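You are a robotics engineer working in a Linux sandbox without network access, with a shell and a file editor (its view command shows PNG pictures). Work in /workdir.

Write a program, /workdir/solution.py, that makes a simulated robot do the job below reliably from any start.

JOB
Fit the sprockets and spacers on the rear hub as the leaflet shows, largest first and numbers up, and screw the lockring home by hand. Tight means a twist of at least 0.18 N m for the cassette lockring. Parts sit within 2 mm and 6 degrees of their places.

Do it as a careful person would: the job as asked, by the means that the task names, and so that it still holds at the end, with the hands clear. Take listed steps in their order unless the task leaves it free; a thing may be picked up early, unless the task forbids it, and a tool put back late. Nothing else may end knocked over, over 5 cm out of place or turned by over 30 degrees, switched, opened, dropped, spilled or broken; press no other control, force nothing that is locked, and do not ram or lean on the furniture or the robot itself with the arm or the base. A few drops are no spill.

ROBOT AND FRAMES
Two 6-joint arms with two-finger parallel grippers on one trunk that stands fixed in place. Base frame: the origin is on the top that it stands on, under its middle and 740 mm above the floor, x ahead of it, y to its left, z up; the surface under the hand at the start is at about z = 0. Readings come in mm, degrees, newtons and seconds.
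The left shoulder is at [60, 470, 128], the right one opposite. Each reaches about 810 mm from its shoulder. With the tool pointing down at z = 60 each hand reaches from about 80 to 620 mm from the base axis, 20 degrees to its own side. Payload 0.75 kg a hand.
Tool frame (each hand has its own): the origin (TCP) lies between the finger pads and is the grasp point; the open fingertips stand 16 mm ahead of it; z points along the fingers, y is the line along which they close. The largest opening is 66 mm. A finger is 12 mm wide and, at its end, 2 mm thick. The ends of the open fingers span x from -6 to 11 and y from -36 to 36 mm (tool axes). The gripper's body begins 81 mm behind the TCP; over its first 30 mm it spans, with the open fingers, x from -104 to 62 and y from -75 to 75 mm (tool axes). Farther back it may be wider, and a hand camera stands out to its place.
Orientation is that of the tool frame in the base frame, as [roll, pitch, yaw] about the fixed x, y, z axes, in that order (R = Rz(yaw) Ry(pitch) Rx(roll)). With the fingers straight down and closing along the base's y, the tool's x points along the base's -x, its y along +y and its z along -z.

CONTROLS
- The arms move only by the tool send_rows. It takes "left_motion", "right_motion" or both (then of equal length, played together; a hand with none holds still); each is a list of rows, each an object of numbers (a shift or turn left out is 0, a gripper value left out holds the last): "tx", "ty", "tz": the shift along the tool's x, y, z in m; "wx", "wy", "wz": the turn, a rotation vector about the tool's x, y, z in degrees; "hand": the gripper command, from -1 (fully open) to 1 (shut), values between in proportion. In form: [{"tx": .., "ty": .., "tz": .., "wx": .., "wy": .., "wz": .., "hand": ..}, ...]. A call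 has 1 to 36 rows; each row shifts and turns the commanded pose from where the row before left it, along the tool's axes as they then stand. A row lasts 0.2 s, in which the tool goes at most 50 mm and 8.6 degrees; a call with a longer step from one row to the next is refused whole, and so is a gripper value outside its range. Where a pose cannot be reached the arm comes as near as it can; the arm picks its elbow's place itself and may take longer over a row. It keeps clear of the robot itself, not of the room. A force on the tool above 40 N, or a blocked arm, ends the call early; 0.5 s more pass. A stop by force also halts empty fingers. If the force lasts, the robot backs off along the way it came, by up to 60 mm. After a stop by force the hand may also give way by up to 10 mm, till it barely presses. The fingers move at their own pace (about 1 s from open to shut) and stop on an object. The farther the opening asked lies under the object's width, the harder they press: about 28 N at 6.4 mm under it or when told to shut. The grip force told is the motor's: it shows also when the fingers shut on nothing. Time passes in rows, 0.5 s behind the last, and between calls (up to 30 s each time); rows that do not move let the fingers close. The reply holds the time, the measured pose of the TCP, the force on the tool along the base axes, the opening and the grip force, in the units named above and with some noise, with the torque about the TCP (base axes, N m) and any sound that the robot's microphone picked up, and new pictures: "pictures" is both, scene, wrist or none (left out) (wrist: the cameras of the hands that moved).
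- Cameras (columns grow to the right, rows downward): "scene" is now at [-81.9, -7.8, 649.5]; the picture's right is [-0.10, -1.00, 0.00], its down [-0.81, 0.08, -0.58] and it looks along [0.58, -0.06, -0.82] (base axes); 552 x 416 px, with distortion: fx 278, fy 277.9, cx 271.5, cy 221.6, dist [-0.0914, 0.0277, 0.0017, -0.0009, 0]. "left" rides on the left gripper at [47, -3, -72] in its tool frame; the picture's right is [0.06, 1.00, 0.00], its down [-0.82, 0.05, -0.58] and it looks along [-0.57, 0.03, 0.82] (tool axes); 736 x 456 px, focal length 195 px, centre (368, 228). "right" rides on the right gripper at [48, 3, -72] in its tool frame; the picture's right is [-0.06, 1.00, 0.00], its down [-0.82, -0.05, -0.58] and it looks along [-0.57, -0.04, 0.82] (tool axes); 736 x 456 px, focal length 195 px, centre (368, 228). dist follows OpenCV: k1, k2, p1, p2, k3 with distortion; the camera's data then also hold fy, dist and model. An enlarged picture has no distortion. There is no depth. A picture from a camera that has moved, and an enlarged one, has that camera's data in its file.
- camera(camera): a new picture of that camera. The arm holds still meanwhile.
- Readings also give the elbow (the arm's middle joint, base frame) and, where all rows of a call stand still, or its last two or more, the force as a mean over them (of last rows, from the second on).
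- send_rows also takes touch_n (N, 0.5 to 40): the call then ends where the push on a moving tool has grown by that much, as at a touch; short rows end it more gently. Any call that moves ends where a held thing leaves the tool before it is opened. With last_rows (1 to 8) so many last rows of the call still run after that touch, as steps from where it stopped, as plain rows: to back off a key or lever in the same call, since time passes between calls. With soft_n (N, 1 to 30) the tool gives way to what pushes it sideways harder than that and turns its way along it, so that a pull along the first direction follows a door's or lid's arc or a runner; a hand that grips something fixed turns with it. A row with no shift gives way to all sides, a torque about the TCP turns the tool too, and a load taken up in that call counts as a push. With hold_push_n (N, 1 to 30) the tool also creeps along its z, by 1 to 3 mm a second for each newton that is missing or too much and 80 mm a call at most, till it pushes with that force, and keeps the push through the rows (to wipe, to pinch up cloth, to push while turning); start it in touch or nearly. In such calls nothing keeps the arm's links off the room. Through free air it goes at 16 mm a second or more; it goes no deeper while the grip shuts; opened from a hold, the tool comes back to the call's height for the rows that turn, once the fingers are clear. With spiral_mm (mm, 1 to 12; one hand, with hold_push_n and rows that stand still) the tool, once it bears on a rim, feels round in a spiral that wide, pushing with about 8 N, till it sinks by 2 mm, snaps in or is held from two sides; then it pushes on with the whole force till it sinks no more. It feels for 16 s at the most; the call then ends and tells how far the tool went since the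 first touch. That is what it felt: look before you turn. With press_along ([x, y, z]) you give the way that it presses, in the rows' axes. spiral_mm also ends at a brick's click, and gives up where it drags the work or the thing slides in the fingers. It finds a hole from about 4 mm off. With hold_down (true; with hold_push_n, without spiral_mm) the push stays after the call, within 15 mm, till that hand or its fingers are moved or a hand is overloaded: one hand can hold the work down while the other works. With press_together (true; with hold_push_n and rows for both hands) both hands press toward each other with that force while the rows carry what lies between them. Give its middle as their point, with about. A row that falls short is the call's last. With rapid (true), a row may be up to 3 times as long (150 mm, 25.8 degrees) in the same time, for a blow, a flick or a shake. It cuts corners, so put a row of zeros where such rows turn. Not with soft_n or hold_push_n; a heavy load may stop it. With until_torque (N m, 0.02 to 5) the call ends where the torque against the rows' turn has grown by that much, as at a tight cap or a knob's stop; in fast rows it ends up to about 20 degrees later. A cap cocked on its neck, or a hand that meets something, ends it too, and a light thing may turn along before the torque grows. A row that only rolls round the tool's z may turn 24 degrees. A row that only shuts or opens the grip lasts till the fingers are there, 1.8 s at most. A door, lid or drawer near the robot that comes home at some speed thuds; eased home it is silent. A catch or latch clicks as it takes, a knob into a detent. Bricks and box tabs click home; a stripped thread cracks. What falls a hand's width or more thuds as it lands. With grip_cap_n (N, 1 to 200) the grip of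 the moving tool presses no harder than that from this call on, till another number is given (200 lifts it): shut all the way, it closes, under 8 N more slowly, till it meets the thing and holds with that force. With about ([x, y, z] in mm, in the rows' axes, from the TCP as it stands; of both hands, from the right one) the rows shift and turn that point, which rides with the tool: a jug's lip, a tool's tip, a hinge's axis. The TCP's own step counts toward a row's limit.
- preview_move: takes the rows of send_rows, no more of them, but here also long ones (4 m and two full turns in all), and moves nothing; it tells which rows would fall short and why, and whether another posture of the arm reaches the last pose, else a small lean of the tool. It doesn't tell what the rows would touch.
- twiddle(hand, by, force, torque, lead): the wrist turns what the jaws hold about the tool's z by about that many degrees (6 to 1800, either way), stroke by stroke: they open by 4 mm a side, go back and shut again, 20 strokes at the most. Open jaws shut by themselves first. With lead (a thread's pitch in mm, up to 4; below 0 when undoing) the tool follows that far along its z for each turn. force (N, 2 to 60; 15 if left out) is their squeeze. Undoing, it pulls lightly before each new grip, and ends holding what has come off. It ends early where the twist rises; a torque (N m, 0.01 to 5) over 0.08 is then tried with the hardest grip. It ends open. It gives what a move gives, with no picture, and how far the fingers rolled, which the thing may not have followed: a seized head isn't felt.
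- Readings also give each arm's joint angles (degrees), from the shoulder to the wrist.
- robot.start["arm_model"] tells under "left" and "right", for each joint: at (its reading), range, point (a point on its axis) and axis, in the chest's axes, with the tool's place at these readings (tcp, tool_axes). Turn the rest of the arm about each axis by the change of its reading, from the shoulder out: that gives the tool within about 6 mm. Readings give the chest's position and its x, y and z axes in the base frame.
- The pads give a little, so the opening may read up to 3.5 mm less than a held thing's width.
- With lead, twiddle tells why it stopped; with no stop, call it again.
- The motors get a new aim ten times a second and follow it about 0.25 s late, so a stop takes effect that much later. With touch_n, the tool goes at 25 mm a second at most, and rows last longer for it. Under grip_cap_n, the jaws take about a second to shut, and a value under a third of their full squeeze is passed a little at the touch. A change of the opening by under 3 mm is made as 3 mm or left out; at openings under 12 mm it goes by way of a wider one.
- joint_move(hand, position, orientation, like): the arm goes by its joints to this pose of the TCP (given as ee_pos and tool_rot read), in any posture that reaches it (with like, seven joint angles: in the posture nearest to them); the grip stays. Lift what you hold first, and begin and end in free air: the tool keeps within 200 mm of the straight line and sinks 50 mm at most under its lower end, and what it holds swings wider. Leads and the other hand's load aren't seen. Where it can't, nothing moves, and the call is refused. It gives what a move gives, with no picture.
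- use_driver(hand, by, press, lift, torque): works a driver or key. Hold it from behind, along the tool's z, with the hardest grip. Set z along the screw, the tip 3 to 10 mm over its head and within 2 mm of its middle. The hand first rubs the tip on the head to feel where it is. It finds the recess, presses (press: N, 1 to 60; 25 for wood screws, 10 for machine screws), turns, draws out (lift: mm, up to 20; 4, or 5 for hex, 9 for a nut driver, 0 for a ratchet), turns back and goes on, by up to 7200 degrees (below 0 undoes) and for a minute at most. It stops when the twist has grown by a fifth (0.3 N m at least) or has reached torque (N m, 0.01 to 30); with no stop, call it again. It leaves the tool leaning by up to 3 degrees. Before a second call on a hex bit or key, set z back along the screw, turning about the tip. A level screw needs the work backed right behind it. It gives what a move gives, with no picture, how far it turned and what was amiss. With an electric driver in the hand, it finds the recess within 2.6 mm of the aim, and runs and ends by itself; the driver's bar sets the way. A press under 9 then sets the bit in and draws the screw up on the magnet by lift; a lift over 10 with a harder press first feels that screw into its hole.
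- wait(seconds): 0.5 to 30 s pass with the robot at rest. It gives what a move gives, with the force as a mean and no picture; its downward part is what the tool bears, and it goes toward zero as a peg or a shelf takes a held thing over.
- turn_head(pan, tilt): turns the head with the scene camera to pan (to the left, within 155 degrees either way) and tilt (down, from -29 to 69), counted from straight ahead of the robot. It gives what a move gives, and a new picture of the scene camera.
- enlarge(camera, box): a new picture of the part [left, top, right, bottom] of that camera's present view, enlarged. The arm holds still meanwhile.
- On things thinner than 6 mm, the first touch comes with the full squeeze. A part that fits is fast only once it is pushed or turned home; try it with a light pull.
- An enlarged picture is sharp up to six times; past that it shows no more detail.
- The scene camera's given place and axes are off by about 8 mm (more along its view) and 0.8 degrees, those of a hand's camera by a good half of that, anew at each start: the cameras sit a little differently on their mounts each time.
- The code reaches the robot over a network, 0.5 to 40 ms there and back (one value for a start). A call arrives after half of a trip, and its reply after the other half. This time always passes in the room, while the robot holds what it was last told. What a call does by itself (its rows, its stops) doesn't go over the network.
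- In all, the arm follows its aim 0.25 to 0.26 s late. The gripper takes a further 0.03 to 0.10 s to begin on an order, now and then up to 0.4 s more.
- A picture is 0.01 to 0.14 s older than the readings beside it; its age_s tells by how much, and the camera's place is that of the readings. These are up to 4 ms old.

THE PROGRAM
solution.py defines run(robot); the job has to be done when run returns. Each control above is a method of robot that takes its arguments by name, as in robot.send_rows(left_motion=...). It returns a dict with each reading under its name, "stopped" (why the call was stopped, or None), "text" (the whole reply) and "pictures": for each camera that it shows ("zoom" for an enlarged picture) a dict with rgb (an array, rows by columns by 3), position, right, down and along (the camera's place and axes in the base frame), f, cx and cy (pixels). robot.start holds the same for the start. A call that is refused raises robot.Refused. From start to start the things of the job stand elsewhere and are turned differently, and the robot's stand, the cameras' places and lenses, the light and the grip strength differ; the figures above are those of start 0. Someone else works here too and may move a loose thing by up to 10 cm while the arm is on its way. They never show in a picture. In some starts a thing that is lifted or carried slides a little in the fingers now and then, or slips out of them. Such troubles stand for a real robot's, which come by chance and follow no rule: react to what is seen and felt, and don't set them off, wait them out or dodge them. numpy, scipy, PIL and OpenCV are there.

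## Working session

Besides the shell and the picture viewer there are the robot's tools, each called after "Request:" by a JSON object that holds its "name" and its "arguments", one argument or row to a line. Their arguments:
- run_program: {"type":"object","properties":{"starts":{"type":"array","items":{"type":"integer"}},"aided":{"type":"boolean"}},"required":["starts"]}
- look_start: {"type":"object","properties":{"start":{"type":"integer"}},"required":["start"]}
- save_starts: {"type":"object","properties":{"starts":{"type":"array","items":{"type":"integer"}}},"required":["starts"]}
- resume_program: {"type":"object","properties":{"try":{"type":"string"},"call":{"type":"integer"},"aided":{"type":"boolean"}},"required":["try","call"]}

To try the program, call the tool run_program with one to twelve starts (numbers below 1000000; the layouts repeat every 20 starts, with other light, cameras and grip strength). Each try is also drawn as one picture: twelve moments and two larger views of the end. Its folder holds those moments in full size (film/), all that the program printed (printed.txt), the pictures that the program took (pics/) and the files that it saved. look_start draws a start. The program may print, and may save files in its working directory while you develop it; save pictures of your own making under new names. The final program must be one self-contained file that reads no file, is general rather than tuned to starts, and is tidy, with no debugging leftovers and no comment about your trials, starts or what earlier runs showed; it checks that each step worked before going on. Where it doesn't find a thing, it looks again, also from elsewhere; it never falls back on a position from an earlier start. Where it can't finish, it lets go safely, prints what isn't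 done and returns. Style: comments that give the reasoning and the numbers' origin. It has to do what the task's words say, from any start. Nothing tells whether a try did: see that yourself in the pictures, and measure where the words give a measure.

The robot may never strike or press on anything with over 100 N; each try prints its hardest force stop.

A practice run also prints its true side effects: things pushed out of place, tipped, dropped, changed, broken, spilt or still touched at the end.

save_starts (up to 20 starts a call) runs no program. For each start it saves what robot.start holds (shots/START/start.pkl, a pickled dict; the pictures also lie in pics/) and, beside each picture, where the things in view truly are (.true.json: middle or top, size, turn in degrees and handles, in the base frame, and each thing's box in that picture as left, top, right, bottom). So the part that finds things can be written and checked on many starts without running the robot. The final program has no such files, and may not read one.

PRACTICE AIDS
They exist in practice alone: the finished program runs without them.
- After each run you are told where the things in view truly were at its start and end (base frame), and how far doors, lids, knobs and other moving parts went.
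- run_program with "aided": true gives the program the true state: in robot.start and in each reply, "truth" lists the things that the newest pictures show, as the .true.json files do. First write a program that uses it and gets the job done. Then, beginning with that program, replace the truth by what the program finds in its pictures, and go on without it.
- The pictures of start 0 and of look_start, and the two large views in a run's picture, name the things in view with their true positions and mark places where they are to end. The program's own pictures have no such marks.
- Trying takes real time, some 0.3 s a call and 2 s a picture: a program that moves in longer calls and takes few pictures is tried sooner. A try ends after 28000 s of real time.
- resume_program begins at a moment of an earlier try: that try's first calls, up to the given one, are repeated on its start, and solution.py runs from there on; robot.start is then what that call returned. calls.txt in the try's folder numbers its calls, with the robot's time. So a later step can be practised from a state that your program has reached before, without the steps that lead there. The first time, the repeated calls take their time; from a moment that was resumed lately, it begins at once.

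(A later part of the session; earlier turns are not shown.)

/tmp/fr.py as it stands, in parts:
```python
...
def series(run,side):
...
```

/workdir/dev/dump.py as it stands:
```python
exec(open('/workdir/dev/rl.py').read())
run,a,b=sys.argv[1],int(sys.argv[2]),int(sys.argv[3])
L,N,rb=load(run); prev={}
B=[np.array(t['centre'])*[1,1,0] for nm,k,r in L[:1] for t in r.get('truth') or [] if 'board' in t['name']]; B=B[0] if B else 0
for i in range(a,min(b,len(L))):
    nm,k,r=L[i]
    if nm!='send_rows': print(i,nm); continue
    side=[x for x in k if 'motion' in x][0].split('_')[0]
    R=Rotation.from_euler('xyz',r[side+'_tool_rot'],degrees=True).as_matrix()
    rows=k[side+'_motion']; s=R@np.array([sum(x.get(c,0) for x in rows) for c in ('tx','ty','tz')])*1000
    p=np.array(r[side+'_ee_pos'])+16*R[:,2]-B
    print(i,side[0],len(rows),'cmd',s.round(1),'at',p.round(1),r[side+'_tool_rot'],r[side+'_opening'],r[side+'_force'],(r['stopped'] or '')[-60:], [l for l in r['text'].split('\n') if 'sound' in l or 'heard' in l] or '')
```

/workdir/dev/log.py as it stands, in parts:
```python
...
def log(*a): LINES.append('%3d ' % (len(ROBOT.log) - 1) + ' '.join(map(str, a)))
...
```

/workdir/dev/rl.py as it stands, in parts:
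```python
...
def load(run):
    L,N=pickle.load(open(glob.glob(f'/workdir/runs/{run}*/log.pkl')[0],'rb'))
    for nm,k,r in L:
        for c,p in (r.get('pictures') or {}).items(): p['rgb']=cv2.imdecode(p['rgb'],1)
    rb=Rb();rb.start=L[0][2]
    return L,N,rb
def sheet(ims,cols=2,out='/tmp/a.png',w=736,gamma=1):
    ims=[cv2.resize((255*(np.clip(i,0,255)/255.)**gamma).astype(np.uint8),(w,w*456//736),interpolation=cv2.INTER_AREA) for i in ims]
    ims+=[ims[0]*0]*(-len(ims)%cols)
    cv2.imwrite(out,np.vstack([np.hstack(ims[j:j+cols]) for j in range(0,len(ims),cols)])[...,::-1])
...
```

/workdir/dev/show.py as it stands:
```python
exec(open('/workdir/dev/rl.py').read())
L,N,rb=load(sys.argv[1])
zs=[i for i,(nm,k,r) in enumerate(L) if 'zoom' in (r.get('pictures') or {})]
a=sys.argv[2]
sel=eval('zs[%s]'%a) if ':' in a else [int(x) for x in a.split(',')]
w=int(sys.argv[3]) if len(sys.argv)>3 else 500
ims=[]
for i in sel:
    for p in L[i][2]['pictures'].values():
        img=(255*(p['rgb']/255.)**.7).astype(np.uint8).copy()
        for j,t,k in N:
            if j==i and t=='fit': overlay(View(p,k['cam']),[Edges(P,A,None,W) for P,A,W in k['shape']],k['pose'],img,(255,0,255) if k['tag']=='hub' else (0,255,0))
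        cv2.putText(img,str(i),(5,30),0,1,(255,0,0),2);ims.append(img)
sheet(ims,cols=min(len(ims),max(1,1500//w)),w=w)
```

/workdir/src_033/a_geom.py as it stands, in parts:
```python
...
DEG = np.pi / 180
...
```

View /tmp/a.png

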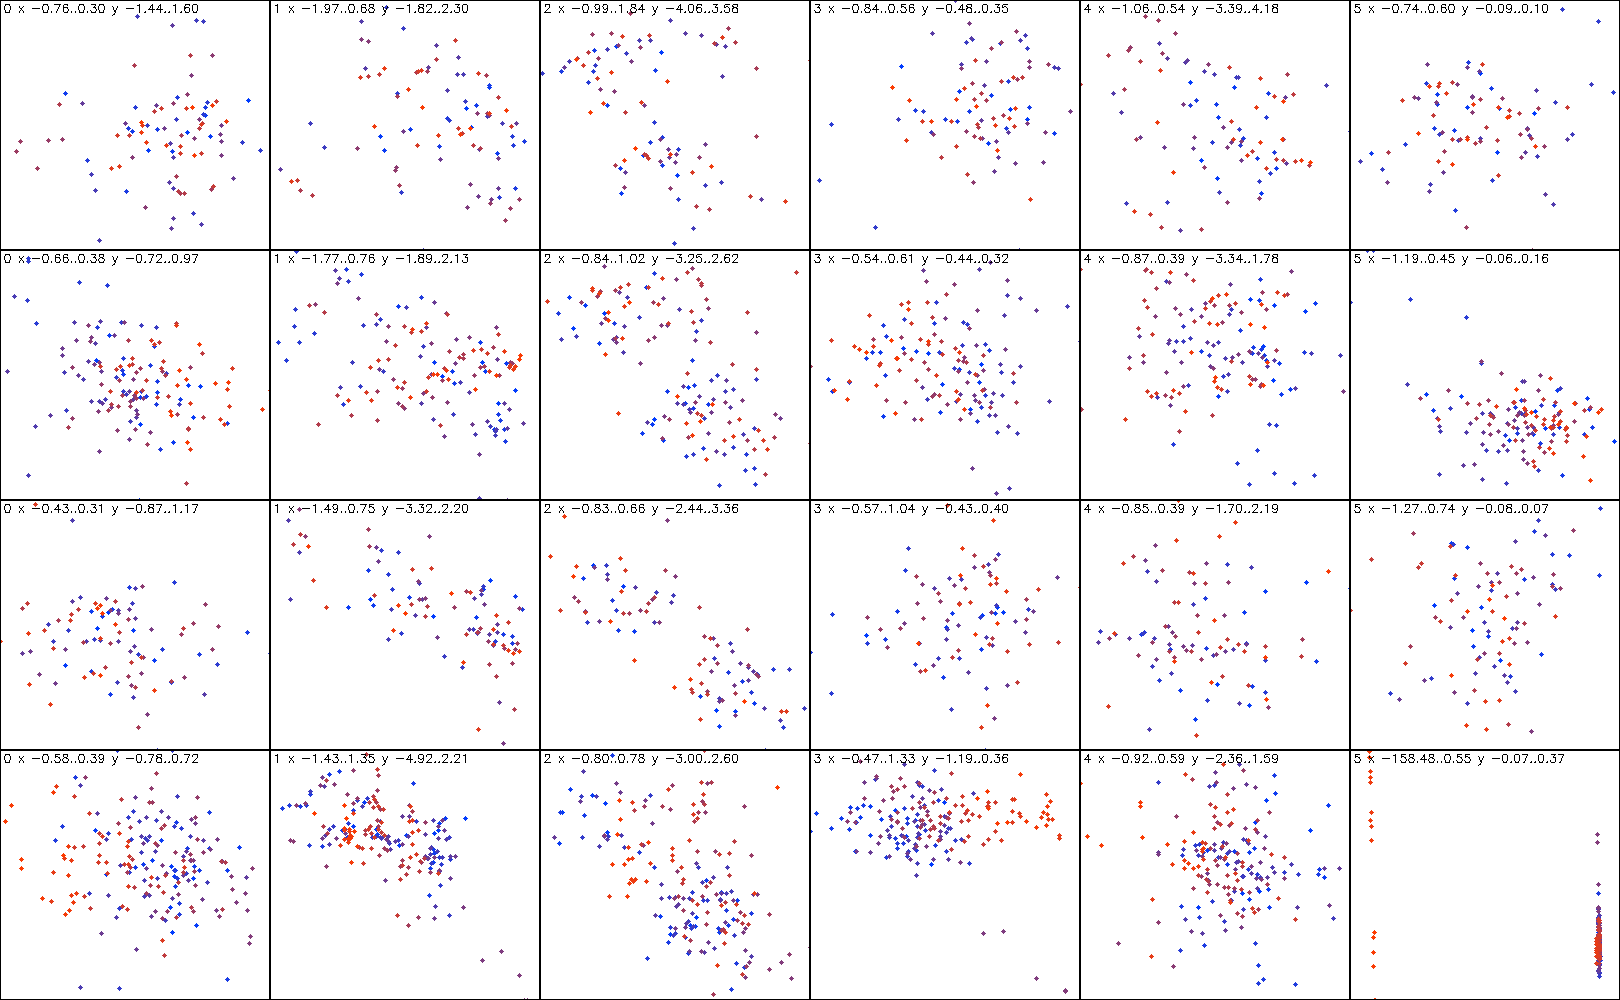

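```bash
cd /workdir && cat > /tmp/t.py <<'P'
exec(open('/tmp/fr.py').read().split("if __name__")[0])
S=series('039_start26','right')
for s in S:
    if 146<s['i']<180: print(s['i'],s['n'],'q',(s['q']/DEG)[[1,2,4]],'dq',(s['dq']/DEG)[[0,1,2,4]],'dc',(s['dc']/DEG)[[0,1,2,4]],'e',(s['e']/DEG)[[0,1,2,4]],'tau',s['tau'][[0,1,2,4]])
for d in sorted(glob.glob('/workdir/runs/039*')):
    L,N=pickle.load(open(d+'/log.pkl','rb')); out=[]
    for i in range(2,len(L)-1):
        nm,k,r=L[i]
        if nm!='send_rows': continue
        m=[x for x in k if 'motion' in x][0]; side=m.split('_')[0]
        if len(k[m])==3 and L[i+1][0]=='send_rows' and m in L[i+1][1] and L[i+1][1][m][0].get('hand',1)<1 and 'tx' not in L[i+1][1][m][0]:
            j=max(j for j in range(i) if L[j][0]=='send_rows')
            out.append('%.1f/%.0f'%(r[side+'_ee_pos'][2]-L[j][2][side+'_ee_pos'][2],L[j][2][side+'_force'][2]))
    print(d[-7:],*out)
P
python3 /tmp/t.py
```

```text
148 13 q [ 9.92 89.13 65.25] dq [ 18.57  36.11 -27.86 -10.86] dc [ 19.27  36.54 -28.61 -10.87] e [ 0.22  0.64 -0.93  0.22] tau [-0.68  0.27  1.86  1.38]
149 8 q [ 16.13 100.82  48.93] dq [  0.66   6.21  11.7  -16.32] dc [  0.31   6.    12.99 -16.95] e [-0.13  0.43  0.36 -0.41] tau [ 0.36 -1.   -1.43 -0.45]
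151 3 q [ 16.16 101.13  48.75] dq [-0.24  0.03  0.31 -0.18] dc [-0.39 -0.64  0.29 -0.38] e [-0.27 -0.24  0.34 -0.62] tau [ 0.1  -0.44 -1.14 -0.43]
152 9 q [ 17.69 102.08  46.18] dq [-0.08  1.53  0.95 -2.58] dc [ 0.1   1.97  1.4  -2.74] e [-0.1   0.2   0.79 -0.78] tau [ 0.03 -1.17 -0.95 -0.05]
153 3 q [ 17.68 102.79  45.28] dq [-0.03 -0.01  0.72 -0.9 ] dc [ 0.23 -0.86  0.36 -0.2 ] e [ 0.17 -0.66  0.43 -0.08] tau [ 0.08  0.1  -1.62 -0.89]
154 6 q [ 18.36 103.41  44.2 ] dq [ 0.1   0.68  0.61 -1.08] dc [ 0.1   1.69  0.62 -1.15] e [ 0.17  0.35  0.44 -0.15] tau [-0.15 -1.22 -1.3  -0.23]
155 3 q [ 18.44 103.48  44.55] dq [0.02 0.08 0.07 0.35] dc [ 0.02  0.15 -0.31  0.29] e [ 0.16  0.43  0.05 -0.21] tau [-0.06 -0.42  0.46  0.3 ]
156 3 q [ 18.63 103.26  44.47] dq [-0.    0.2  -0.22 -0.08] dc [ 0.    0.1  -0.38 -0.36] e [ 0.17  0.33 -0.11 -0.49] tau [-0.36  0.43  2.05  1.14]
157 3 q [ 18.6  103.32  44.29] dq [ 0.1  -0.04  0.06 -0.18] dc [ 0.   -0.26  0.42 -0.1 ] e [ 0.07  0.11  0.25 -0.41] tau [ 0.17 -0.93 -0.75 -0.04]
158 9 q [ 18.63 103.32  44.06] dq [ 0.04  0.04  0.   -0.23] dc [0. 0. 0. 0.] e [ 0.03  0.07  0.24 -0.18] tau [ 0.8  -1.38 -1.57 -0.42]
160 7 q [ 16.57 101.85  47.22] dq [-0.04 -2.06 -1.47  3.16] dc [-0.03 -3.28 -2.21  3.55] e [ 0.04 -1.14 -0.49  0.21] tau [-0.11  1.91  1.06 -0.12]
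161 9 q [ 9.76 88.49 65.48] dq [  0.23  -6.81 -13.35  18.27] dc [ -0.05  -6.74 -13.19  17.98] e [-0.24 -1.07 -0.32 -0.08] tau [-0.39  1.87  0.99 -0.21]
163 9 q [38.15 46.03 72.73] dq [ -4.19  28.39 -42.46   7.25] dc [ -4.13  29.65 -42.42   7.01] e [-0.18  0.19 -0.27 -0.31] tau [-1.1   0.46  2.64  2.58]
164 3 q [37.96 48.44 70.48] dq [-0.01 -0.19  2.41 -2.25] dc [ 0.3  -1.13  2.48 -1.89] e [ 0.13 -0.75 -0.2   0.05] tau [ 1.09 -0.6  -2.5  -2.26]
165 6 q [37.89 50.79 68.31] dq [ 0.18 -0.07  2.35 -2.17] dc [ 0.07 -0.51  2.91 -2.39] e [ 0.01 -1.19  0.37 -0.17] tau [ 0.52 -0.23 -2.55 -2.4 ]
167 9 q [37.68 53.07 66.19] dq [ 0.03 -0.21  2.28 -2.12] dc [-0.04  0.22  2.65 -2.28] e [-0.05 -0.76  0.73 -0.34] tau [ 0.39 -0.65 -1.42 -1.13]
168 8 q [38.54 51.64 67.34] dq [-0.07  0.86 -1.44  1.15] dc [-0.58  1.96 -2.16  0.63] e [-0.56  0.34  0.01 -0.86] tau [-0.12 -1.3   2.59  3.21]
169 6 q [39.13 50.17 68.5 ] dq [-0.31  0.59 -1.47  1.16] dc [-0.37  0.92 -2.06  1.48] e [-0.63  0.67 -0.59 -0.54] tau [-0.15 -1.23  3.05  3.69]
170 6 q [40.5  47.22 70.82] dq [-0.35  1.37 -2.95  2.32] dc [-0.48  1.26 -2.87  2.23] e [-0.76  0.57 -0.51 -0.63] tau [-0.16 -1.4   2.17  2.99]
171 6 q [41.78 44.26 73.22] dq [-0.42  1.28 -2.96  2.4 ] dc [-0.44  1.23 -2.81  2.27] e [-0.77  0.52 -0.35 -0.75] tau [-0.3  -1.63  3.08  4.31]
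172 6 q [43.26 41.15 75.49] dq [-0.52  1.47 -3.1   2.27] dc [-0.42  1.27 -2.87  2.36] e [-0.68  0.31 -0.12 -0.66] tau [-0.54  0.46  3.83  4.17]
173 17 q [44.38 39.04 77.2 ] dq [-0.3   1.12 -2.12  1.72] dc [ 0.5   0.42 -0.92  1.51] e [ 0.12 -0.39  1.08 -0.86] tau [-0.86  1.29  3.26  3.09]
175 3 q [44.56 37.53 77.97] dq [-0.07  0.19 -1.51  0.77] dc [-0.21 -0.14 -1.16  0.82] e [-0.02 -0.71  1.42 -0.81] tau [-0.07 -0.95 -0.65 -0.12]
176 4 q [44.58 37.52 78.05] dq [ 0.02  0.01 -0.01  0.08] dc [0. 0. 0. 0.] e [-0.04 -0.72  1.43 -0.89] tau [-0.66  0.81  1.83  1.68]
177 7 q [46.85 28.39 84.51] dq [-0.03  2.27 -9.13  6.45] dc [ -0.01   3.29 -11.33   7.59] e [-0.02  0.29 -0.77  0.24] tau [-0.91  1.21  2.17  2.23]
178 5 q [42.81 36.24 78.84] dq [-1.29 -4.04  7.84 -5.67] dc [-1.5  -6.17  9.47 -6.27] e [-0.23 -1.84  0.85 -0.36] tau [ 0.94 -1.05 -3.31 -3.39]
start22 0.1/-4 -0.1/2 0.1/-1 -0.1/3 0.1/-4 0.0/4 0.9/1 0.1/3 0.1/-1 0.2/2 -0.1/4 0.0/6 0.0/1 0.0/7 0.0/4 0.0/8 0.0/3
start23 0.0/10 -2.0/1 0.2/-1 -0.1/1 0.2/-2 0.1/6 0.1/0 0.1/2 0.1/14 0.1/16 0.6/13 0.0/1 0.0/-0 0.0/-3 -0.1/1 0.0/-3 0.0/-1 0.0/3 0.0/0 0.0/7
start24 0.0/5 -0.1/2 0.3/-0
start26 0.2/-2 -0.1/2 1.4/-2 0.0/3 6.6/-3 1.5/-3 -1.8/-3
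start29 -0.7/-3 0.1/-1 0.0/-2 0.0/1 0.1/0 0.0/3 -0.1/-1 0.1/1 0.0/2 0.2/0 -0.1/-1 0.1/7 0.1/-1 0.0/-1 0.1/1 -0.1/-3 0.0/0
start35 0.1/0 0.1/-0 0.9/-1 0.2/-0 0.1/-2 0.1/0 0.1/1 0.2/-1 0.2/-4 2.4/-4 0.8/-4 0.3/6 0.5/6 0.2/-4 0.1/-3 -0.1/1 5.4/0
start41 -0.1/-1 0.0/0 -0.1/2 0.0/1 -0.1/-1 0.0/6 0.1/3 0.0/2 0.3/-1 0.0/-5 0.0/7 0.0/3 0.0/0 0.0/2 0.1/7 0.1/0 0.0/-0 0.0/-1
start48 0.1/0 0.4/0 0.0/-1 0.1/4 0.0/-3 0.1/6 0.2/1 0.1/2 2.3/-1 0.0/-3 0.1/8 -0.1/1 0.0/-1 0.0/1 0.1/3 0.0/0 0.0/2 -0.1/1 0.0/0
```

```bash
cd /workdir && sed -n '/== .*collared/,/ring  /p' runs/039_start48/lines.txt | grep -v "press " | cut -c1-150 | head -70; grep -B6 -A6 TROUBLE runs/039_start48/lines.txt | tail -14 | cut -c1-150; grep -B4 -A3 TROUBLE runs/039_start41/lines.txt | cut -c1-150
```

```text
229 ==  collared sprocket TRUE (-65 -210 51 y0 t0)
232  located  [-64.64 -210.41 48.22 | 0.1 -0.0 -0.0] sh 0.84
239  held     [-64.74 -209.76 48.43 | -0.0 0.0 0.1] sh 0.80 moved [-0.1   0.65  0.43 -0.01  0.    0.12] 45.9
239    grip: depth 0.7 tilt 0.1 45.9
242  held     [-65.31 -212.00 177.52 | -0.1 -0.0 -0.0] sh 0.58 moved [-0.14  0.22 -0.44 -0.15 -0.25 -0.01] 45.9
244   attempt 
246  held     [26.49 -0.92 165.08 | 4.2 -4.3 0.2] sh 0.76 moved [-0.02 -0.02  0.24  0.35  1.51  0.17] 45.9
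246  hub      [29.85 -0.04 153.00 | 0.0 -0.0 -0.1] sh 0.57
255  held     [29.26 0.95 153.00 | 0.1 -4.6 1.0] sh 0.59 moved [-0.86 -0.49  1.35 -0.1  -4.22  0.63] 45.9
256   attempt 
258  held     [27.34 -0.70 155.56 | 2.7 -5.7 0.4] sh 0.66 moved [ 0.04 -0.01 -0.05 -0.53 -0.09  0.29] 45.9
258  hub      [30.41 1.13 152.99 | 0.0 0.0 -0.0] sh 0.65
267  held     [30.07 0.44 152.73 | 2.7 -3.0 1.0] sh 0.63 moved [-0.51  0.    0.24  2.32 -2.48  0.7 ] 45.6
268   attempt 
270  held     [28.45 0.59 158.43 | 4.4 -6.4 -0.1] sh 0.70 moved [-0.04  0.35 -0.34  1.04 -0.47 -0.28] 45.6
270  hub      [30.75 1.46 153.00 | 0.0 -0.0 -0.0] sh 0.39
279  held     [30.89 1.61 152.43 | 0.9 -0.5 0.2] sh 0.62 moved [-0.15  0.35  0.14  0.19 -0.08  0.01] 45.6
280   attempt 
282  held     [27.86 -0.33 160.57 | 2.7 -5.3 -0.1] sh 0.60 moved [-0.45  0.24  0.11 -0.87  0.76 -0.04] 45.6
282  hub      [30.43 1.48 152.99 | 0.0 -0.0 -0.0] sh 0.53
291  held     [31.08 1.69 152.60 | 1.4 -0.4 0.1] sh 0.59 moved [-0.15  0.04  0.26  0.67 -0.18  0.02] 45.6
292   attempt 
294  held     [28.18 -0.11 160.07 | 3.7 -5.2 0.4] sh 0.63 moved [-0.28  0.45 -0.31 -0.17  0.46 -0.04] 45.6
294  hub      [30.51 1.69 152.99 | 0.0 -0.0 -0.1] sh 0.65
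303  held     [30.66 1.17 152.56 | 0.4 -0.8 0.0] sh 0.62 moved [-0.17  0.09  0.36 -0.53 -0.37 -0.02] 45.6
305 TROUBLE the collared sprocket does not go on
306  held     [31.04 -0.61 167.42 | 1.1 -0.7 -0.6] sh 0.58 moved [-0.32  0.13  0.06  1.11  0.12 -0.05] 45.6
310  held     [-66.44 -209.12 75.89 | 1.6 -3.2 0.5] sh 0.66 moved [-0.08  0.31 -0.29  1.6  -3.35  0.22] 45.6
314   put back [1.76 -0.16 -3.88 | -0.1 -0.4 0.4]
318 --  collared sprocket TRUE (-64 -209 51 y0 t0)
321  located  [-63.44 -209.12 48.40 | -0.0 -0.0 0.3] sh 0.83
326  held     [-64.99 -209.13 48.31 | -0.1 -0.0 5.2] sh 0.75 moved [-1.55 -0.    0.31 -0.1  -0.01  4.89] 45.9
326    grip: depth 0.7 tilt 0.2 45.9
329  held     [-65.19 -210.90 180.85 | -0.4 0.0 4.9] sh 0.63 moved [-0.1   0.17 -0.45 -0.37  0.13  0.08] 45.9
331   attempt 
333  held     [28.34 0.08 161.38 | 3.4 -4.7 0.0] sh 0.67 moved [-0.23  0.02  0.41 -0.38  1.31  0.02] 45.9
333  hub      [30.73 1.60 153.00 | 0.0 -0.0 0.1] sh 0.66
342  held     [30.94 1.91 150.69 | -0.2 0.3 -0.4] sh 0.71 moved [-0.27 -0.06 -0.2  -0.4   0.14 -0.12] 45.9
342   on [0.35 0.14 -2.31 | -0.0 0.4 -0.4]
345 --  collared sprocket TRUE (31 1 151 y1 t0)
347  hub      [30.66 1.63 152.99 | 0.0 -0.0 0.0] sh 0.62
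347  SEATED   [30.95 1.62 148.25 | 0.1 -0.0 0.8] sh 0.65 149
347 ==  lockring TRUE (-82 -1 37 y0 t0)
352  located  [-81.41 0.22 29.54 | -0.2 0.2 -0.2] sh 0.88
359  held     [-81.44 1.39 30.03 | -0.4 0.1 -0.2] sh 0.86 moved [-0.03  1.17  0.03 -0.39  0.1  -0.  ] 37.8
359    grip: depth -0.9 tilt 0.7 37.8
362  held     [-83.09 3.06 170.06 | 0.4 0.6 -0.5] sh 0.81 moved [-0.12 -0.13  0.27  0.22  0.03 -0.  ] 37.8
365  held     [29.94 0.94 157.14 | 0.3 0.5 -0.3] sh 0.86 moved [-0.07  0.07  0.04  0.1   0.48  0.  ] 37.8
369   down  [0.30 -0.69 -2.45 | -0.6 -0.1 -0.2] [ 3.6 -8.9  3.9]
370   turned  -160 [ 2.5 -4.6 -2.6] [-0.01, -0.07, 0.02] 37.8
374 --  lockring TRUE (31 0 158 y205 t0)
375  hub      [31.08 1.42 153.00 | -0.0 -0.0 -0.0] sh 0.38
375  ring     [31.27 1.54 150.67 | 0.2 0.6 -0.0] sh 0.84
--
456   tight  -39 [0.18, 0.01, 0.29] 36.4
457   tight  -44 [0.12, -0.03, 0.17] 35.0
458   tight  -49 [0.16, -0.02, 0.02] 33.6
459   tight  -52 [0.17, -0.05, 0.1] 32.8
460   tight  -57 [0.27, 0.05, -0.02] 31.1
461   tight  -62 [0.35, -0.05, -0.07] 21.6
462 TROUBLE the hand was stopped while tightening
465 --  lockring TRUE (31 -1 155 y184 t0)
468  hub      [31.47 -0.22 153.00 | -0.0 0.0 -0.0] sh 0.70
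468  SEATED   [31.52 -0.16 147.16 | -0.2 1.1 0.0] sh 0.81 147
471   grip  [ 31.92  -0.65 156.49] 37.8
472   turned  -21 [-0.3  1.1 -1. ] [-0.18, 0.0, -0.18] 37.8
473   tight  -22 [0.13, 0.03, 0.23] 37.8
220 ==  collared sprocket TRUE (-65 -210 51 y0 t0)
223  located  [-64.83 -210.01 48.81 | 0.1 -0.0 -0.0] sh 0.83
229  held     [-64.94 -210.45 49.28 | -0.5 1.0 -0.3] sh 0.71 moved [-0.11 -0.44  1.28 -0.48  1.   -0.32] 45.8
229    grip: depth 1.5 tilt 1.3 45.8
229 TROUBLE the collared sprocket sits badly in the fingers
230  held     [-64.95 -210.43 49.39 | 0.5 1.4 -0.0] sh 0.75 moved [-0.01  0.01  0.12  1.01  0.36  0.31] 45.8
234 --  collared sprocket TRUE (-65 -210 51 y0 t0)
237  located  [-64.57 -210.40 48.75 | 0.0 -0.0 -0.2] sh 0.82
```

```bash
cd /workdir && sed -n '/^244/,/^305/p' runs/039_start48/lines.txt | grep "press " | cut -c1-150 | head -70; python3 dev/dump.py 039_start48 270 304 | grep -v enl| cut -c1-130; sed -n '/^44[0-9]/,$p' runs/039_start48/lines.txt | cut -c1-120; python3 dev/show.py 039_start48 279,291,303,342 740
```

```text
247   press  [-2.32 0.00 -0.03 | -0.1 -7.7 0.2] [-2.8  0.  -4.   7. ]
248   press  [-0.35 0.09 -0.06 | 0.0 -7.3 0.3] [ 2.12  0.   -4.    7.  ]
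249   press  [-0.21 0.22 -0.21 | -0.3 -6.2 0.4] [ 3.07  0.   -4.    6.  ]
250   press  [0.33 0.83 -0.36 | -0.4 -4.3 0.2] [ 3.88  0.   -4.    4.5 ]
251   press  [0.68 0.98 -0.87 | -0.2 -3.2 0.4] [ 4.68 -0.52 -4.    3.  ]
252   press  [1.06 1.06 -1.10 | -0.3 -1.4 0.5] [ 5.48 -1.21 -4.    1.5 ]
253   press  [1.06 1.18 -1.16 | -0.2 -0.3 0.7] [ 1.  1. -7.  0.]
254   press  [1.03 1.11 -1.34 | -0.1 -0.4 0.4] [ 1.  1. -7.  0.]
259   press  [-1.61 -0.63 0.13 | 0.1 -7.6 -0.1] [-2.8  0.  -4.   7. ]
260   press  [-1.50 -0.67 0.06 | -0.2 -7.1 -0.3] [ 1.41  0.28 -4.    7.  ]
261   press  [-0.52 -0.52 -0.19 | -0.3 -5.6 -0.1] [ 3.52  0.6  -4.    6.  ]
262   press  [-0.47 -0.48 -0.21 | -0.1 -4.3 0.1] [ 4.64  0.74 -4.    4.5 ]
263   press  [0.21 0.32 0.32 | -0.1 -3.1 0.3] [ 5.71  0.84 -4.    3.  ]
264   press  [0.76 1.01 0.56 | -0.6 -1.5 0.3] [ 6.5   0.84 -4.    1.5 ]
265   press  [-0.19 -0.64 -0.31 | 0.1 -0.5 0.1] [ 0.76  1.   -7.    0.  ]
266   press  [-0.22 -0.69 -0.51 | 0.1 -0.6 0.3] [-0.19 -0.64 -7.    0.  ]
271   press  [-3.30 -0.22 0.49 | 0.2 -7.4 0.1] [-2.8  0.  -4.   7. ]
272   press  [0.20 -0.24 -0.47 | -0.1 -7.0 0.2] [ 3.1  0.  -4.   7. ]
273   press  [0.32 -0.20 -0.78 | -0.1 -6.0 0.2] [ 3.9  0.  -4.   6. ]
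274   press  [0.29 -0.11 -0.67 | 0.1 -4.2 0.4] [ 4.7  0.  -4.   4.5]
275   press  [0.37 -0.14 -0.97 | -0.3 -2.8 0.3] [ 5.5  0.  -4.   3. ]
276   press  [0.41 -0.07 -1.04 | -0.3 -1.2 0.2] [ 6.3  0.  -4.   1.5]
277   press  [0.47 0.01 -0.93 | 0.3 -0.6 0.3] [ 0.41 -0.07 -7.    0.  ]
278   press  [0.14 -0.33 -0.72 | 0.4 -0.7 0.2] [ 0.47  0.01 -7.    0.  ]
283   press  [-2.01 -0.62 -0.08 | 0.2 -7.5 0.0] [-2.8  0.  -4.   7. ]
284   press  [0.28 -0.15 0.08 | 0.2 -7.3 0.1] [ 1.81  0.27 -4.    7.  ]
285   press  [0.36 -0.29 -0.36 | 0.3 -6.3 0.2] [ 2.61  0.27 -4.    6.  ]
286   press  [0.47 -0.15 -0.49 | 0.1 -4.5 0.3] [ 3.41  0.27 -4.    4.5 ]
287   press  [0.49 -0.17 -0.66 | 0.1 -3.1 0.2] [ 4.21  0.27 -4.    3.  ]
288   press  [0.70 0.02 -0.76 | 0.1 -1.4 0.3] [ 5.01  0.27 -4.    1.5 ]
289   press  [0.53 0.03 1.16 | 0.6 -0.7 0.1] [ 0.7   0.02 -7.    0.  ]
290   press  [0.77 -0.29 -0.66 | 0.5 -0.5 0.1] [ 0.53  0.03 -7.    0.  ]
295   press  [-3.19 -0.13 -0.15 | -0.1 -7.4 -0.0] [-2.8  0.  -4.   7. ]
296   press  [0.38 -0.34 -0.63 | 0.0 -7.1 -0.0] [ 2.99  0.   -4.    7.  ]
297   press  [0.47 -0.35 -0.85 | -0.1 -6.0 -0.0] [ 3.79  0.   -4.    6.  ]
298   press  [0.49 -0.42 -0.99 | -0.1 -4.8 0.0] [ 4.59  0.   -4.    4.5 ]
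299   press  [0.54 -0.33 -1.33 | -0.4 -2.8 -0.1] [ 5.39  0.03 -4.    3.  ]
300   press  [0.64 -0.31 -1.43 | -0.4 -1.2 0.0] [ 6.19  0.03 -4.    1.5 ]
301   press  [0.01 -1.15 1.17 | 0.3 -0.5 -0.3] [ 0.64 -0.31 -7.    0.  ]
302   press  [-0.05 -0.69 -0.80 | 0.5 -0.9 0.0] [ 0.01 -1.   -7.    0.  ]
271 r 9 cmd [  2.6  -0.1 -22.4] at [ 27.9  -1.1 148. ] [-177.5, -27.4, 30.8] 45.6 [0.9, 1.0, 2.9]  
272 r 8 cmd [4.8 4.6 3.2] at [ 30.8   0.8 147.1] [-177.8, -27.0, 31.0] 45.6 [-3.9, -13.3, -1.4]  
273 r 6 cmd [0.8 0.6 0.2] at [ 30.8   0.9 146.8] [-177.8, -26.0, 31.1] 45.6 [-5.5, -12.8, 0.6]  
274 r 6 cmd [0.9 0.7 0.3] at [ 30.6   1.2 147.1] [-177.6, -24.2, 31.3] 45.6 [-5.7, -16.6, -1.3]  
275 r 6 cmd [0.9 0.7 0.2] at [ 30.5   1.3 146.9] [-178.1, -22.8, 31.5] 45.6 [-6.3, -17.0, 0.2]  
276 r 6 cmd [0.9 0.7 0.2] at [ 30.4   1.5 146.9] [-178.1, -21.3, 31.5] 45.6 [-7.1, -18.3, -1.1]  
277 r 17 cmd [-6.8 -2.5  1.2] at [ 30.4   1.7 147.1] [-177.4, -20.7, 31.3] 45.6 [0.9, 5.1, 7.7]  
278 r 17 cmd [ 0.3  0.1 -3.9] at [ 30.3   1.2 147.4] [-177.3, -20.8, 31.2] 45.6 [-3.0, -5.2, 1.3]  
280 r 12 cmd [-0.5 -0.3 18.2] at [ 29.7   1.2 157.7] [-177.2, -20.7, 31.1] 45.6 [-2.6, -7.6, -2.8]  
281 r 13 cmd [-4.5 -5.   4.7] at [ 27.9  -1.  154.9] [-178.0, -26.8, 30.9] 45.6 [2.9, 11.3, 0.7]  
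283 r 9 cmd [  0.1   0.4 -19.4] at [ 29.   -0.8 147.4] [-177.1, -28.4, 30.5] 45.6 [-0.1, -1.5, 0.3]  
284 r 8 cmd [ 5.9  3.5 -1.2] at [ 30.7   0.8 147.6] [-177.2, -28.2, 30.6] 45.6 [-3.4, -10.4, -2.1]  
285 r 6 cmd [0.8 0.6 0.2] at [ 30.8   0.8 147.3] [-177.0, -27.2, 30.7] 45.6 [-3.4, -10.4, -1.7]  
286 r 6 cmd [0.8 0.7 0.3] at [ 30.6   1.2 147.3] [-177.3, -25.4, 31.0] 45.6 [-4.0, -13.5, -1.0]  
287 r 6 cmd [0.9 0.7 0.3] at [ 30.5   1.3 147.2] [-177.3, -24.0, 31.0] 45.6 [-6.7, -17.0, 0.6]  
288 r 6 cmd [0.9 0.7 0.2] at [ 30.4   1.7 147.2] [-177.3, -22.4, 31.2] 45.6 [-7.5, -16.2, -1.9]  
289 r 17 cmd [-5.4 -1.8  1.4] at [ 30.2   1.7 149.3] [-176.8, -21.7, 30.9] 45.6 [-3.4, -10.4, -2.8]  
290 r 17 cmd [ 0.1 -0.1 -4.1] at [ 30.6   1.5 147.4] [-176.9, -21.5, 30.9] 45.6 [-2.7, -9.9, -1.6]  
292 r 12 cmd [-0.4 -0.  18.2] at [ 29.6   1.3 156.4] [-176.9, -21.3, 31.3] 45.6 [-1.5, -6.7, -3.2]  
293 r 13 cmd [-4.4 -5.2  4.5] at [ 28.1  -1.1 154.7] [-177.7, -27.2, 31.3] 45.6 [3.1, 11.2, 1.0]  
295 r 9 cmd [  0.1   0.8 -18.7] at [ 27.8  -0.9 147.3] [-178.1, -28.3, 30.8] 45.6 [2.1, 5.9, 4.5]  
296 r 8 cmd [ 7.1  3.9 -1.7] at [ 31.    0.9 146.9] [-178.0, -28.0, 30.8] 45.6 [-4.2, -13.2, -1.0]  
297 r 6 cmd [0.8 0.6 0.2] at [ 30.9   1.1 146.7] [-178.1, -26.9, 30.9] 45.6 [-5.3, -14.5, -1.3]  
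298 r 6 cmd [0.9 0.7 0.3] at [ 30.9   1.1 146.7] [-178.1, -25.7, 31.0] 45.6 [-5.9, -13.7, 0.1]  
299 r 6 cmd [0.9 0.8 0.3] at [ 30.7   1.4 146.5] [-178.5, -23.7, 31.2] 45.6 [-6.7, -18.8, -0.2]  
300 r 6 cmd [0.9 0.7 0.2] at [ 30.6   1.6 146.5] [-178.5, -22.1, 31.4] 45.6 [-8.0, -21.2, 0.4]  
301 r 17 cmd [-6.5 -2.5  1.4] at [ 30.5   0.6 149.2] [-177.7, -21.4, 30.8] 45.6 [-2.4, -10.4, -3.4]  
302 r 17 cmd [ 0.1 -0.9 -4.1] at [ 30.2   1.  147.3] [-177.5, -21.8, 31.0] 45.6 [-2.2, -6.6, 0.4]  
441 --  lockring TRUE (31 1 155 y183 t0)
442  hub      [30.70 1.64 153.00 | -0.0 0.0 -0.1] sh 0.54
442  ring     [30.82 1.71 147.34 | 0.0 0.5 -0.0] sh 0.81
445   grip  [ 30.76   1.82 157.44] 37.8
446   turned  -3 [ 0.5 -0.2  0.4] [-0.1, 0.03, -0.24] 37.8
447   tight  -3 [0.04, -0.01, 0.3] 37.8
448   tight  -7 [0.13, -0.01, 0.31] 37.5
449   tight  -12 [0.02, 0.03, 0.16] 37.8
450   tight  -15 [0.07, 0.01, 0.28] 37.8
451   tight  -19 [-0.03, -0.08, 0.33] 37.8
452   tight  -23 [0.06, 0.13, 0.36] 37.8
453   tight  -27 [0.22, 0.1, 0.31] 37.5
454   tight  -31 [0.19, 0.08, 0.36] 37.5
455   tight  -36 [0.36, 0.04, 0.26] 36.7
456   tight  -39 [0.18, 0.01, 0.29] 36.4
457   tight  -44 [0.12, -0.03, 0.17] 35.0
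458   tight  -49 [0.16, -0.02, 0.02] 33.6
459   tight  -52 [0.17, -0.05, 0.1] 32.8
460   tight  -57 [0.27, 0.05, -0.02] 31.1
461   tight  -62 [0.35, -0.05, -0.07] 21.6
462 TROUBLE the hand was stopped while tightening
465 --  lockring TRUE (31 -1 155 y184 t0)
468  hub      [31.47 -0.22 153.00 | -0.0 0.0 -0.0] sh 0.70
468  SEATED   [31.52 -0.16 147.16 | -0.2 1.1 0.0] sh 0.81 147
471   grip  [ 31.92  -0.65 156.49] 37.8
472   turned  -21 [-0.3  1.1 -1. ] [-0.18, 0.0, -0.18] 37.8
473   tight  -22 [0.13, 0.03, 0.23] 37.8
474   tight  -26 [0.06, 0.02, 0.23] 37.8
475   tight  -30 [0.06, -0.03, 0.23] 37.8
476   tight  -34 [0.2, 0.03, 0.3] 37.8
477   tight  -38 [-0.13, -0.11, 0.31] 37.8
478   tight  -42 [0.03, -0.03, 0.34] 37.8
482 --  lockring TRUE (31 -1 155 y147 t0)
483  hub      [31.72 -0.55 153.00 | 0.0 0.0 -0.0] sh 0.46
483  ring     [31.78 -0.32 147.24 | 0.1 0.7 -0.0] sh 0.86
486 DONE
```

```bash
cd /workdir && cat > /tmp/t.py <<'P'
exec(open('/workdir/dev/rl.py').read())
for run in sys.argv[1:]:
    d=glob.glob(f'/workdir/runs/{run}*')[0]; L,N=pickle.load(open(d+'/log.pkl','rb'))
    ls=[l for l in open(d+'/lines.txt') if ' tight ' in l or ' turned ' in l]
    k=[i for i,l in enumerate(ls) if 'tight' in l][0]; print(run)
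    for l in ls[k-2:]:
        i=int(l.split()[0]); r=L[i][2]; t=[t for t in r['truth'] if 'lockring' in t['name']]; h=[t for t in r['truth'] if 'rear hub' in t['name']]
        print(' ',i,l.split()[1:3],'M',r['left_moment'],'F',r['left_force'],r['left_opening'],r['left_gripper_force'],'tcp',r['left_ee_pos'],t and (t[0]['centre'],t[0]['yaw']),h and h[0]['yaw'])
print(t)
P
python3 /tmp/t.py 039_start48 039_start22 039_start41 | cut -c1-200
```

```text
039_start48
  425 ['turned', '-160'] M [-0.03, -0.06, 0.05] F [1.4, -3.0, 0.0] 37.8 25.9 tcp [268.9, 63.2, 172.2] ([270.0, 72.0, 155.0], -123.0) -90.0
  434 ['turned', '-147'] M [-0.06, 0.14, -0.04] F [1.1, -1.6, 1.6] 37.8 26.1 tcp [268.2, 62.8, 172.2] ([271.0, 72.0, 155.0], 95.0) -90.0
  435 ['tight', '-150'] M [-0.01, -0.01, 0.24] F [-0.1, -0.6, -1.1] 37.8 25.6 tcp [268.2, 62.8, 172.3] ([271.0, 72.0, 155.0], 93.0) -90.0
  436 ['tight', '-153'] M [0.16, 0.05, 0.31] F [1.1, -1.8, 2.5] 37.8 25.7 tcp [268.4, 62.9, 172.2] ([271.0, 72.0, 155.0], 93.0) -90.0
  437 ['tight', '-158'] M [0.09, 0.03, 0.26] F [0.7, -1.3, 1.9] 37.5 26.5 tcp [268.5, 63.0, 172.2] ([271.0, 72.0, 155.0], 93.0) -90.0
  446 ['turned', '-3'] M [-0.1, 0.03, -0.24] F [0.5, -0.2, 0.4] 37.8 25.9 tcp [267.9, 62.7, 173.0] ([271.0, 72.0, 155.0], 93.0) -90.0
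  447 ['tight', '-3'] M [0.04, -0.01, 0.3] F [0.6, -1.4, -0.6] 37.8 26.3 tcp [268.0, 62.7, 173.0] ([271.0, 72.0, 155.0], 93.0) -90.0
  448 ['tight', '-7'] M [0.13, -0.01, 0.31] F [0.7, -2.8, 0.9] 37.5 25.9 tcp [268.8, 62.7, 173.0] ([271.0, 72.0, 155.0], 93.0) -90.0
  449 ['tight', '-12'] M [0.02, 0.03, 0.16] F [0.8, -1.2, -0.3] 37.8 26.1 tcp [268.8, 62.6, 173.0] ([270.0, 72.0, 155.0], 93.0) -90.0
  450 ['tight', '-15'] M [0.07, 0.01, 0.28] F [1.0, -4.0, 3.4] 37.8 25.7 tcp [268.3, 62.5, 173.0] ([271.0, 72.0, 155.0], 93.0) -90.0
  451 ['tight', '-19'] M [-0.03, -0.08, 0.33] F [-2.4, 2.9, 0.0] 37.8 25.4 tcp [267.4, 62.7, 172.9] ([271.0, 71.0, 155.0], 93.0) -90.0
  452 ['tight', '-23'] M [0.06, 0.13, 0.36] F [-2.1, 0.0, 2.4] 37.8 26.4 tcp [266.3, 62.6, 172.9] ([271.0, 71.0, 155.0], 93.0) -90.0
  453 ['tight', '-27'] M [0.22, 0.1, 0.31] F [-1.3, -0.7, 4.6] 37.5 26.1 tcp [265.3, 63.4, 172.7] ([271.0, 71.0, 155.0], 92.0) -90.0
  454 ['tight', '-31'] M [0.19, 0.08, 0.36] F [-2.0, -0.2, 4.1] 37.5 26.1 tcp [264.3, 63.8, 172.4] ([271.0, 71.0, 155.0], 92.0) -90.0
  455 ['tight', '-36'] M [0.36, 0.04, 0.26] F [-2.7, 0.8, 6.0] 36.7 25.8 tcp [263.2, 64.6, 172.7] ([271.0, 71.0, 155.0], 93.0) -90.0
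  456 ['tight', '-39'] M [0.18, 0.01, 0.29] F [-5.9, 5.7, 0.8] 36.4 25.6 tcp [262.8, 65.1, 172.8] ([271.0, 71.0, 155.0], 93.0) -90.0
  457 ['tight', '-44'] M [0.12, -0.03, 0.17] F [-6.3, 9.8, 1.1] 35.0 26.1 tcp [261.9, 65.7, 172.8] ([271.0, 70.0, 155.0], 93.0) -90.0
  458 ['tight', '-49'] M [0.16, -0.02, 0.02] F [-7.6, 9.7, 3.9] 33.6 26.2 tcp [261.0, 65.9, 173.9] ([272.0, 68.0, 155.0], 93.0) -90.0
  459 ['tight', '-52'] M [0.17, -0.05, 0.1] F [-8.0, 10.9, 4.0] 32.8 25.9 tcp [261.0, 65.2, 174.5] ([272.0, 67.0, 156.0], 93.0) -90.0
  460 ['tight', '-57'] M [0.27, 0.05, -0.02] F [-7.5, 9.9, 7.1] 31.1 25.8 tcp [260.9, 65.9, 174.6] ([272.0, 66.0, 156.0], 93.0) -90.0
  461 ['tight', '-62'] M [0.35, -0.05, -0.07] F [-7.6, 9.2, 9.8] 21.6 26.1 tcp [258.4, 66.4, 175.0] ([272.0, 61.0, 158.0], 93.0) -90.0
  472 ['turned', '-21'] M [-0.18, 0.0, -0.18] F [-0.3, 1.1, -1.0] 37.8 26.1 tcp [268.9, 60.3, 172.1] ([271.0, 69.0, 155.0], 74.0) -90.0
  473 ['tight', '-22'] M [0.13, 0.03, 0.23] F [0.4, -1.9, 1.4] 37.8 25.6 tcp [268.9, 60.3, 172.1] ([271.0, 69.0, 155.0], 72.0) -90.0
  474 ['tight', '-26'] M [0.06, 0.02, 0.23] F [-0.2, -0.6, 1.1] 37.8 26.3 tcp [268.9, 60.3, 172.1] ([271.0, 69.0, 155.0], 68.0) -90.0
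  475 ['tight', '-30'] M [0.06, -0.03, 0.23] F [-0.3, -1.1, -0.2] 37.8 25.6 tcp [268.9, 60.3, 172.1] ([271.0, 69.0, 155.0], 65.0) -90.0
  476 ['tight', '-34'] M [0.2, 0.03, 0.3] F [1.4, -2.5, 1.9] 37.8 26.6 tcp [269.0, 60.3, 172.1] ([271.0, 69.0, 155.0], 62.0) -90.0
  477 ['tight', '-38'] M [-0.13, -0.11, 0.31] F [-3.6, 3.2, -4.0] 37.8 25.8 tcp [269.0, 60.3, 172.1] ([271.0, 69.0, 155.0], 60.0) -90.0
  478 ['tight', '-42'] M [0.03, -0.03, 0.34] F [0.5, -1.1, 0.1] 37.8 25.9 tcp [269.0, 60.3, 172.1] ([271.0, 69.0, 155.0], 57.0) -90.0
039_start22
  342 ['turned', '-159'] M [0.19, 0.17, 0.18] F [2.4, -5.6, 8.5] 37.6 29.1 tcp [274.6, 28.7, 172.1] ([270.0, 21.0, 155.0], 75.0) -90.0
  352 ['turned', '-9'] M [-0.18, -0.01, -0.24] F [-2.1, 5.7, 0.3] 37.6 28.8 tcp [275.0, 28.8, 172.0] ([270.0, 21.0, 155.0], 67.0) -90.0
  353 ['tight', '-9'] M [0.21, 0.15, 0.23] F [2.2, -6.8, 8.1] 37.6 29.1 tcp [275.1, 28.9, 171.9] ([270.0, 21.0, 155.0], 66.0) -90.0
  354 ['tight', '-13'] M [-0.21, -0.02, 0.29] F [-3.1, 4.1, -0.7] 37.6 28.6 tcp [275.1, 28.8, 172.0] ([270.0, 21.0, 155.0], 63.0) -90.0
  355 ['tight', '-17'] M [-0.34, -0.02, 0.3] F [-2.3, 4.1, -0.4] 37.6 29.0 tcp [274.8, 28.9, 172.0] ([270.0, 21.0, 155.0], 60.0) -90.0
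  356 ['tight', '-21'] M [-0.38, 0.03, 0.35] F [-3.8, 4.7, -1.0] 37.6 29.2 tcp [274.6, 28.9, 171.9] ([270.0, 21.0, 155.0], 57.0) -90.0
  357 ['tight', '-25'] M [0.24, 0.04, 0.4] F [0.9, -3.3, 2.8] 37.6 28.9 tcp [274.5, 28.9, 171.9] ([270.0, 21.0, 155.0], 54.0) -90.0
039_start41
  355 ['turned', '-158'] M [-0.3, -0.17, -0.02] F [-1.3, 2.5, -0.3] 37.4 26.4 tcp [322.0, 68.7, 169.4] ([321.0, 71.0, 155.0], 72.0) -90.0
  365 ['turned', '-7'] M [-0.19, -0.06, -0.22] F [-1.4, 2.7, -0.4] 37.8 25.8 tcp [323.3, 69.2, 170.5] ([321.0, 71.0, 155.0], 66.0) -90.0
  366 ['tight', '-8'] M [0.04, 0.0, 0.25] F [0.5, -1.1, 0.5] 37.8 25.4 tcp [323.3, 69.2, 170.5] ([321.0, 71.0, 155.0], 65.0) -90.0
  367 ['tight', '-12'] M [0.02, 0.0, 0.28] F [0.2, -0.7, 0.6] 37.8 25.9 tcp [323.3, 69.2, 170.5] ([321.0, 71.0, 155.0], 62.0) -90.0
  368 ['tight', '-16'] M [-0.02, -0.01, 0.34] F [0.5, -1.2, 0.3] 37.8 25.5 tcp [323.2, 69.2, 170.5] ([321.0, 71.0, 155.0], 59.0) -90.0
  369 ['tight', '-20'] M [0.13, 0.07, 0.37] F [0.6, -2.2, 0.1] 37.8 26.4 tcp [323.3, 69.1, 170.5] ([321.0, 71.0, 155.0], 56.0) -90.0
  370 ['tight', '-24'] M [0.21, 0.03, 0.27] F [0.4, -2.3, 0.6] 37.4 25.9 tcp [323.3, 69.0, 170.5] ([321.0, 71.0, 155.0], 54.0) -90.0
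  371 ['tight', '-29'] M [0.03, -0.01, 0.22] F [-0.1, 0.4, 0.1] 37.8 25.6 tcp [323.3, 69.0, 170.5] ([321.0, 71.0, 155.0], 54.0) -90.0
  372 ['tight', '-32'] M [-0.01, -0.09, 0.35] F [0.3, -0.6, 1.9] 37.8 26.0 tcp [322.8, 69.0, 170.5] ([321.0, 71.0, 155.0], 54.0) -90.0
  373 ['tight', '-35'] M [-0.06, -0.13, 0.39] F [-2.5, 0.2, 0.4] 37.8 26.3 tcp [321.6, 69.3, 170.6] ([321.0, 71.0, 155.0], 54.0) -90.0
  374 ['tight', '-39'] M [-0.03, -0.18, 0.4] F [-3.3, 4.3, -1.0] 37.8 26.2 tcp [321.2, 69.5, 170.6] ([321.0, 71.0, 155.0], 51.0) -90.0
[{'name': 'cassette lockring', 'centre': [321.0, 71.0, 155.0], 'size': [39.0, 39.0, 14.0], 'yaw': 51.0, 'tilt': 0, 'foot_top_z': [147.0, 162.0]}]
```

View /tmp/a.png

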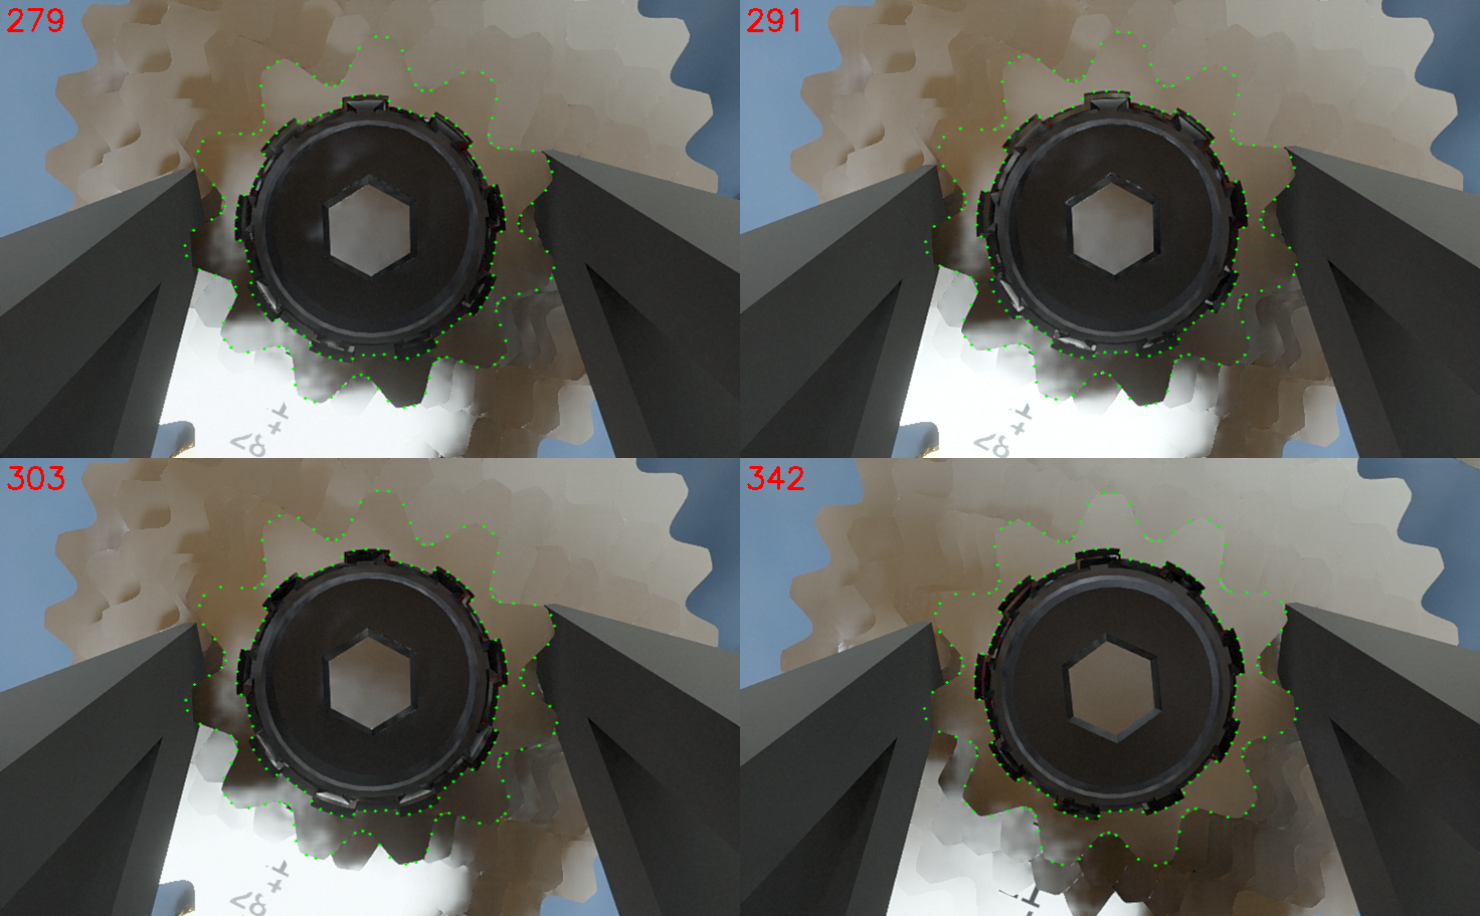

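```bash
cd /workdir && cat > /tmp/t.py <<'P'
exec(open('/workdir/dev/rl.py').read())
L,N,rb=load('039_start48')
ims=[L[i][2]['pictures']['zoom']['rgb'] for i in (365,442,468,483)]
sheet(ims,gamma=.8)
P
python3 /tmp/t.py
```

```text
(no output)
```

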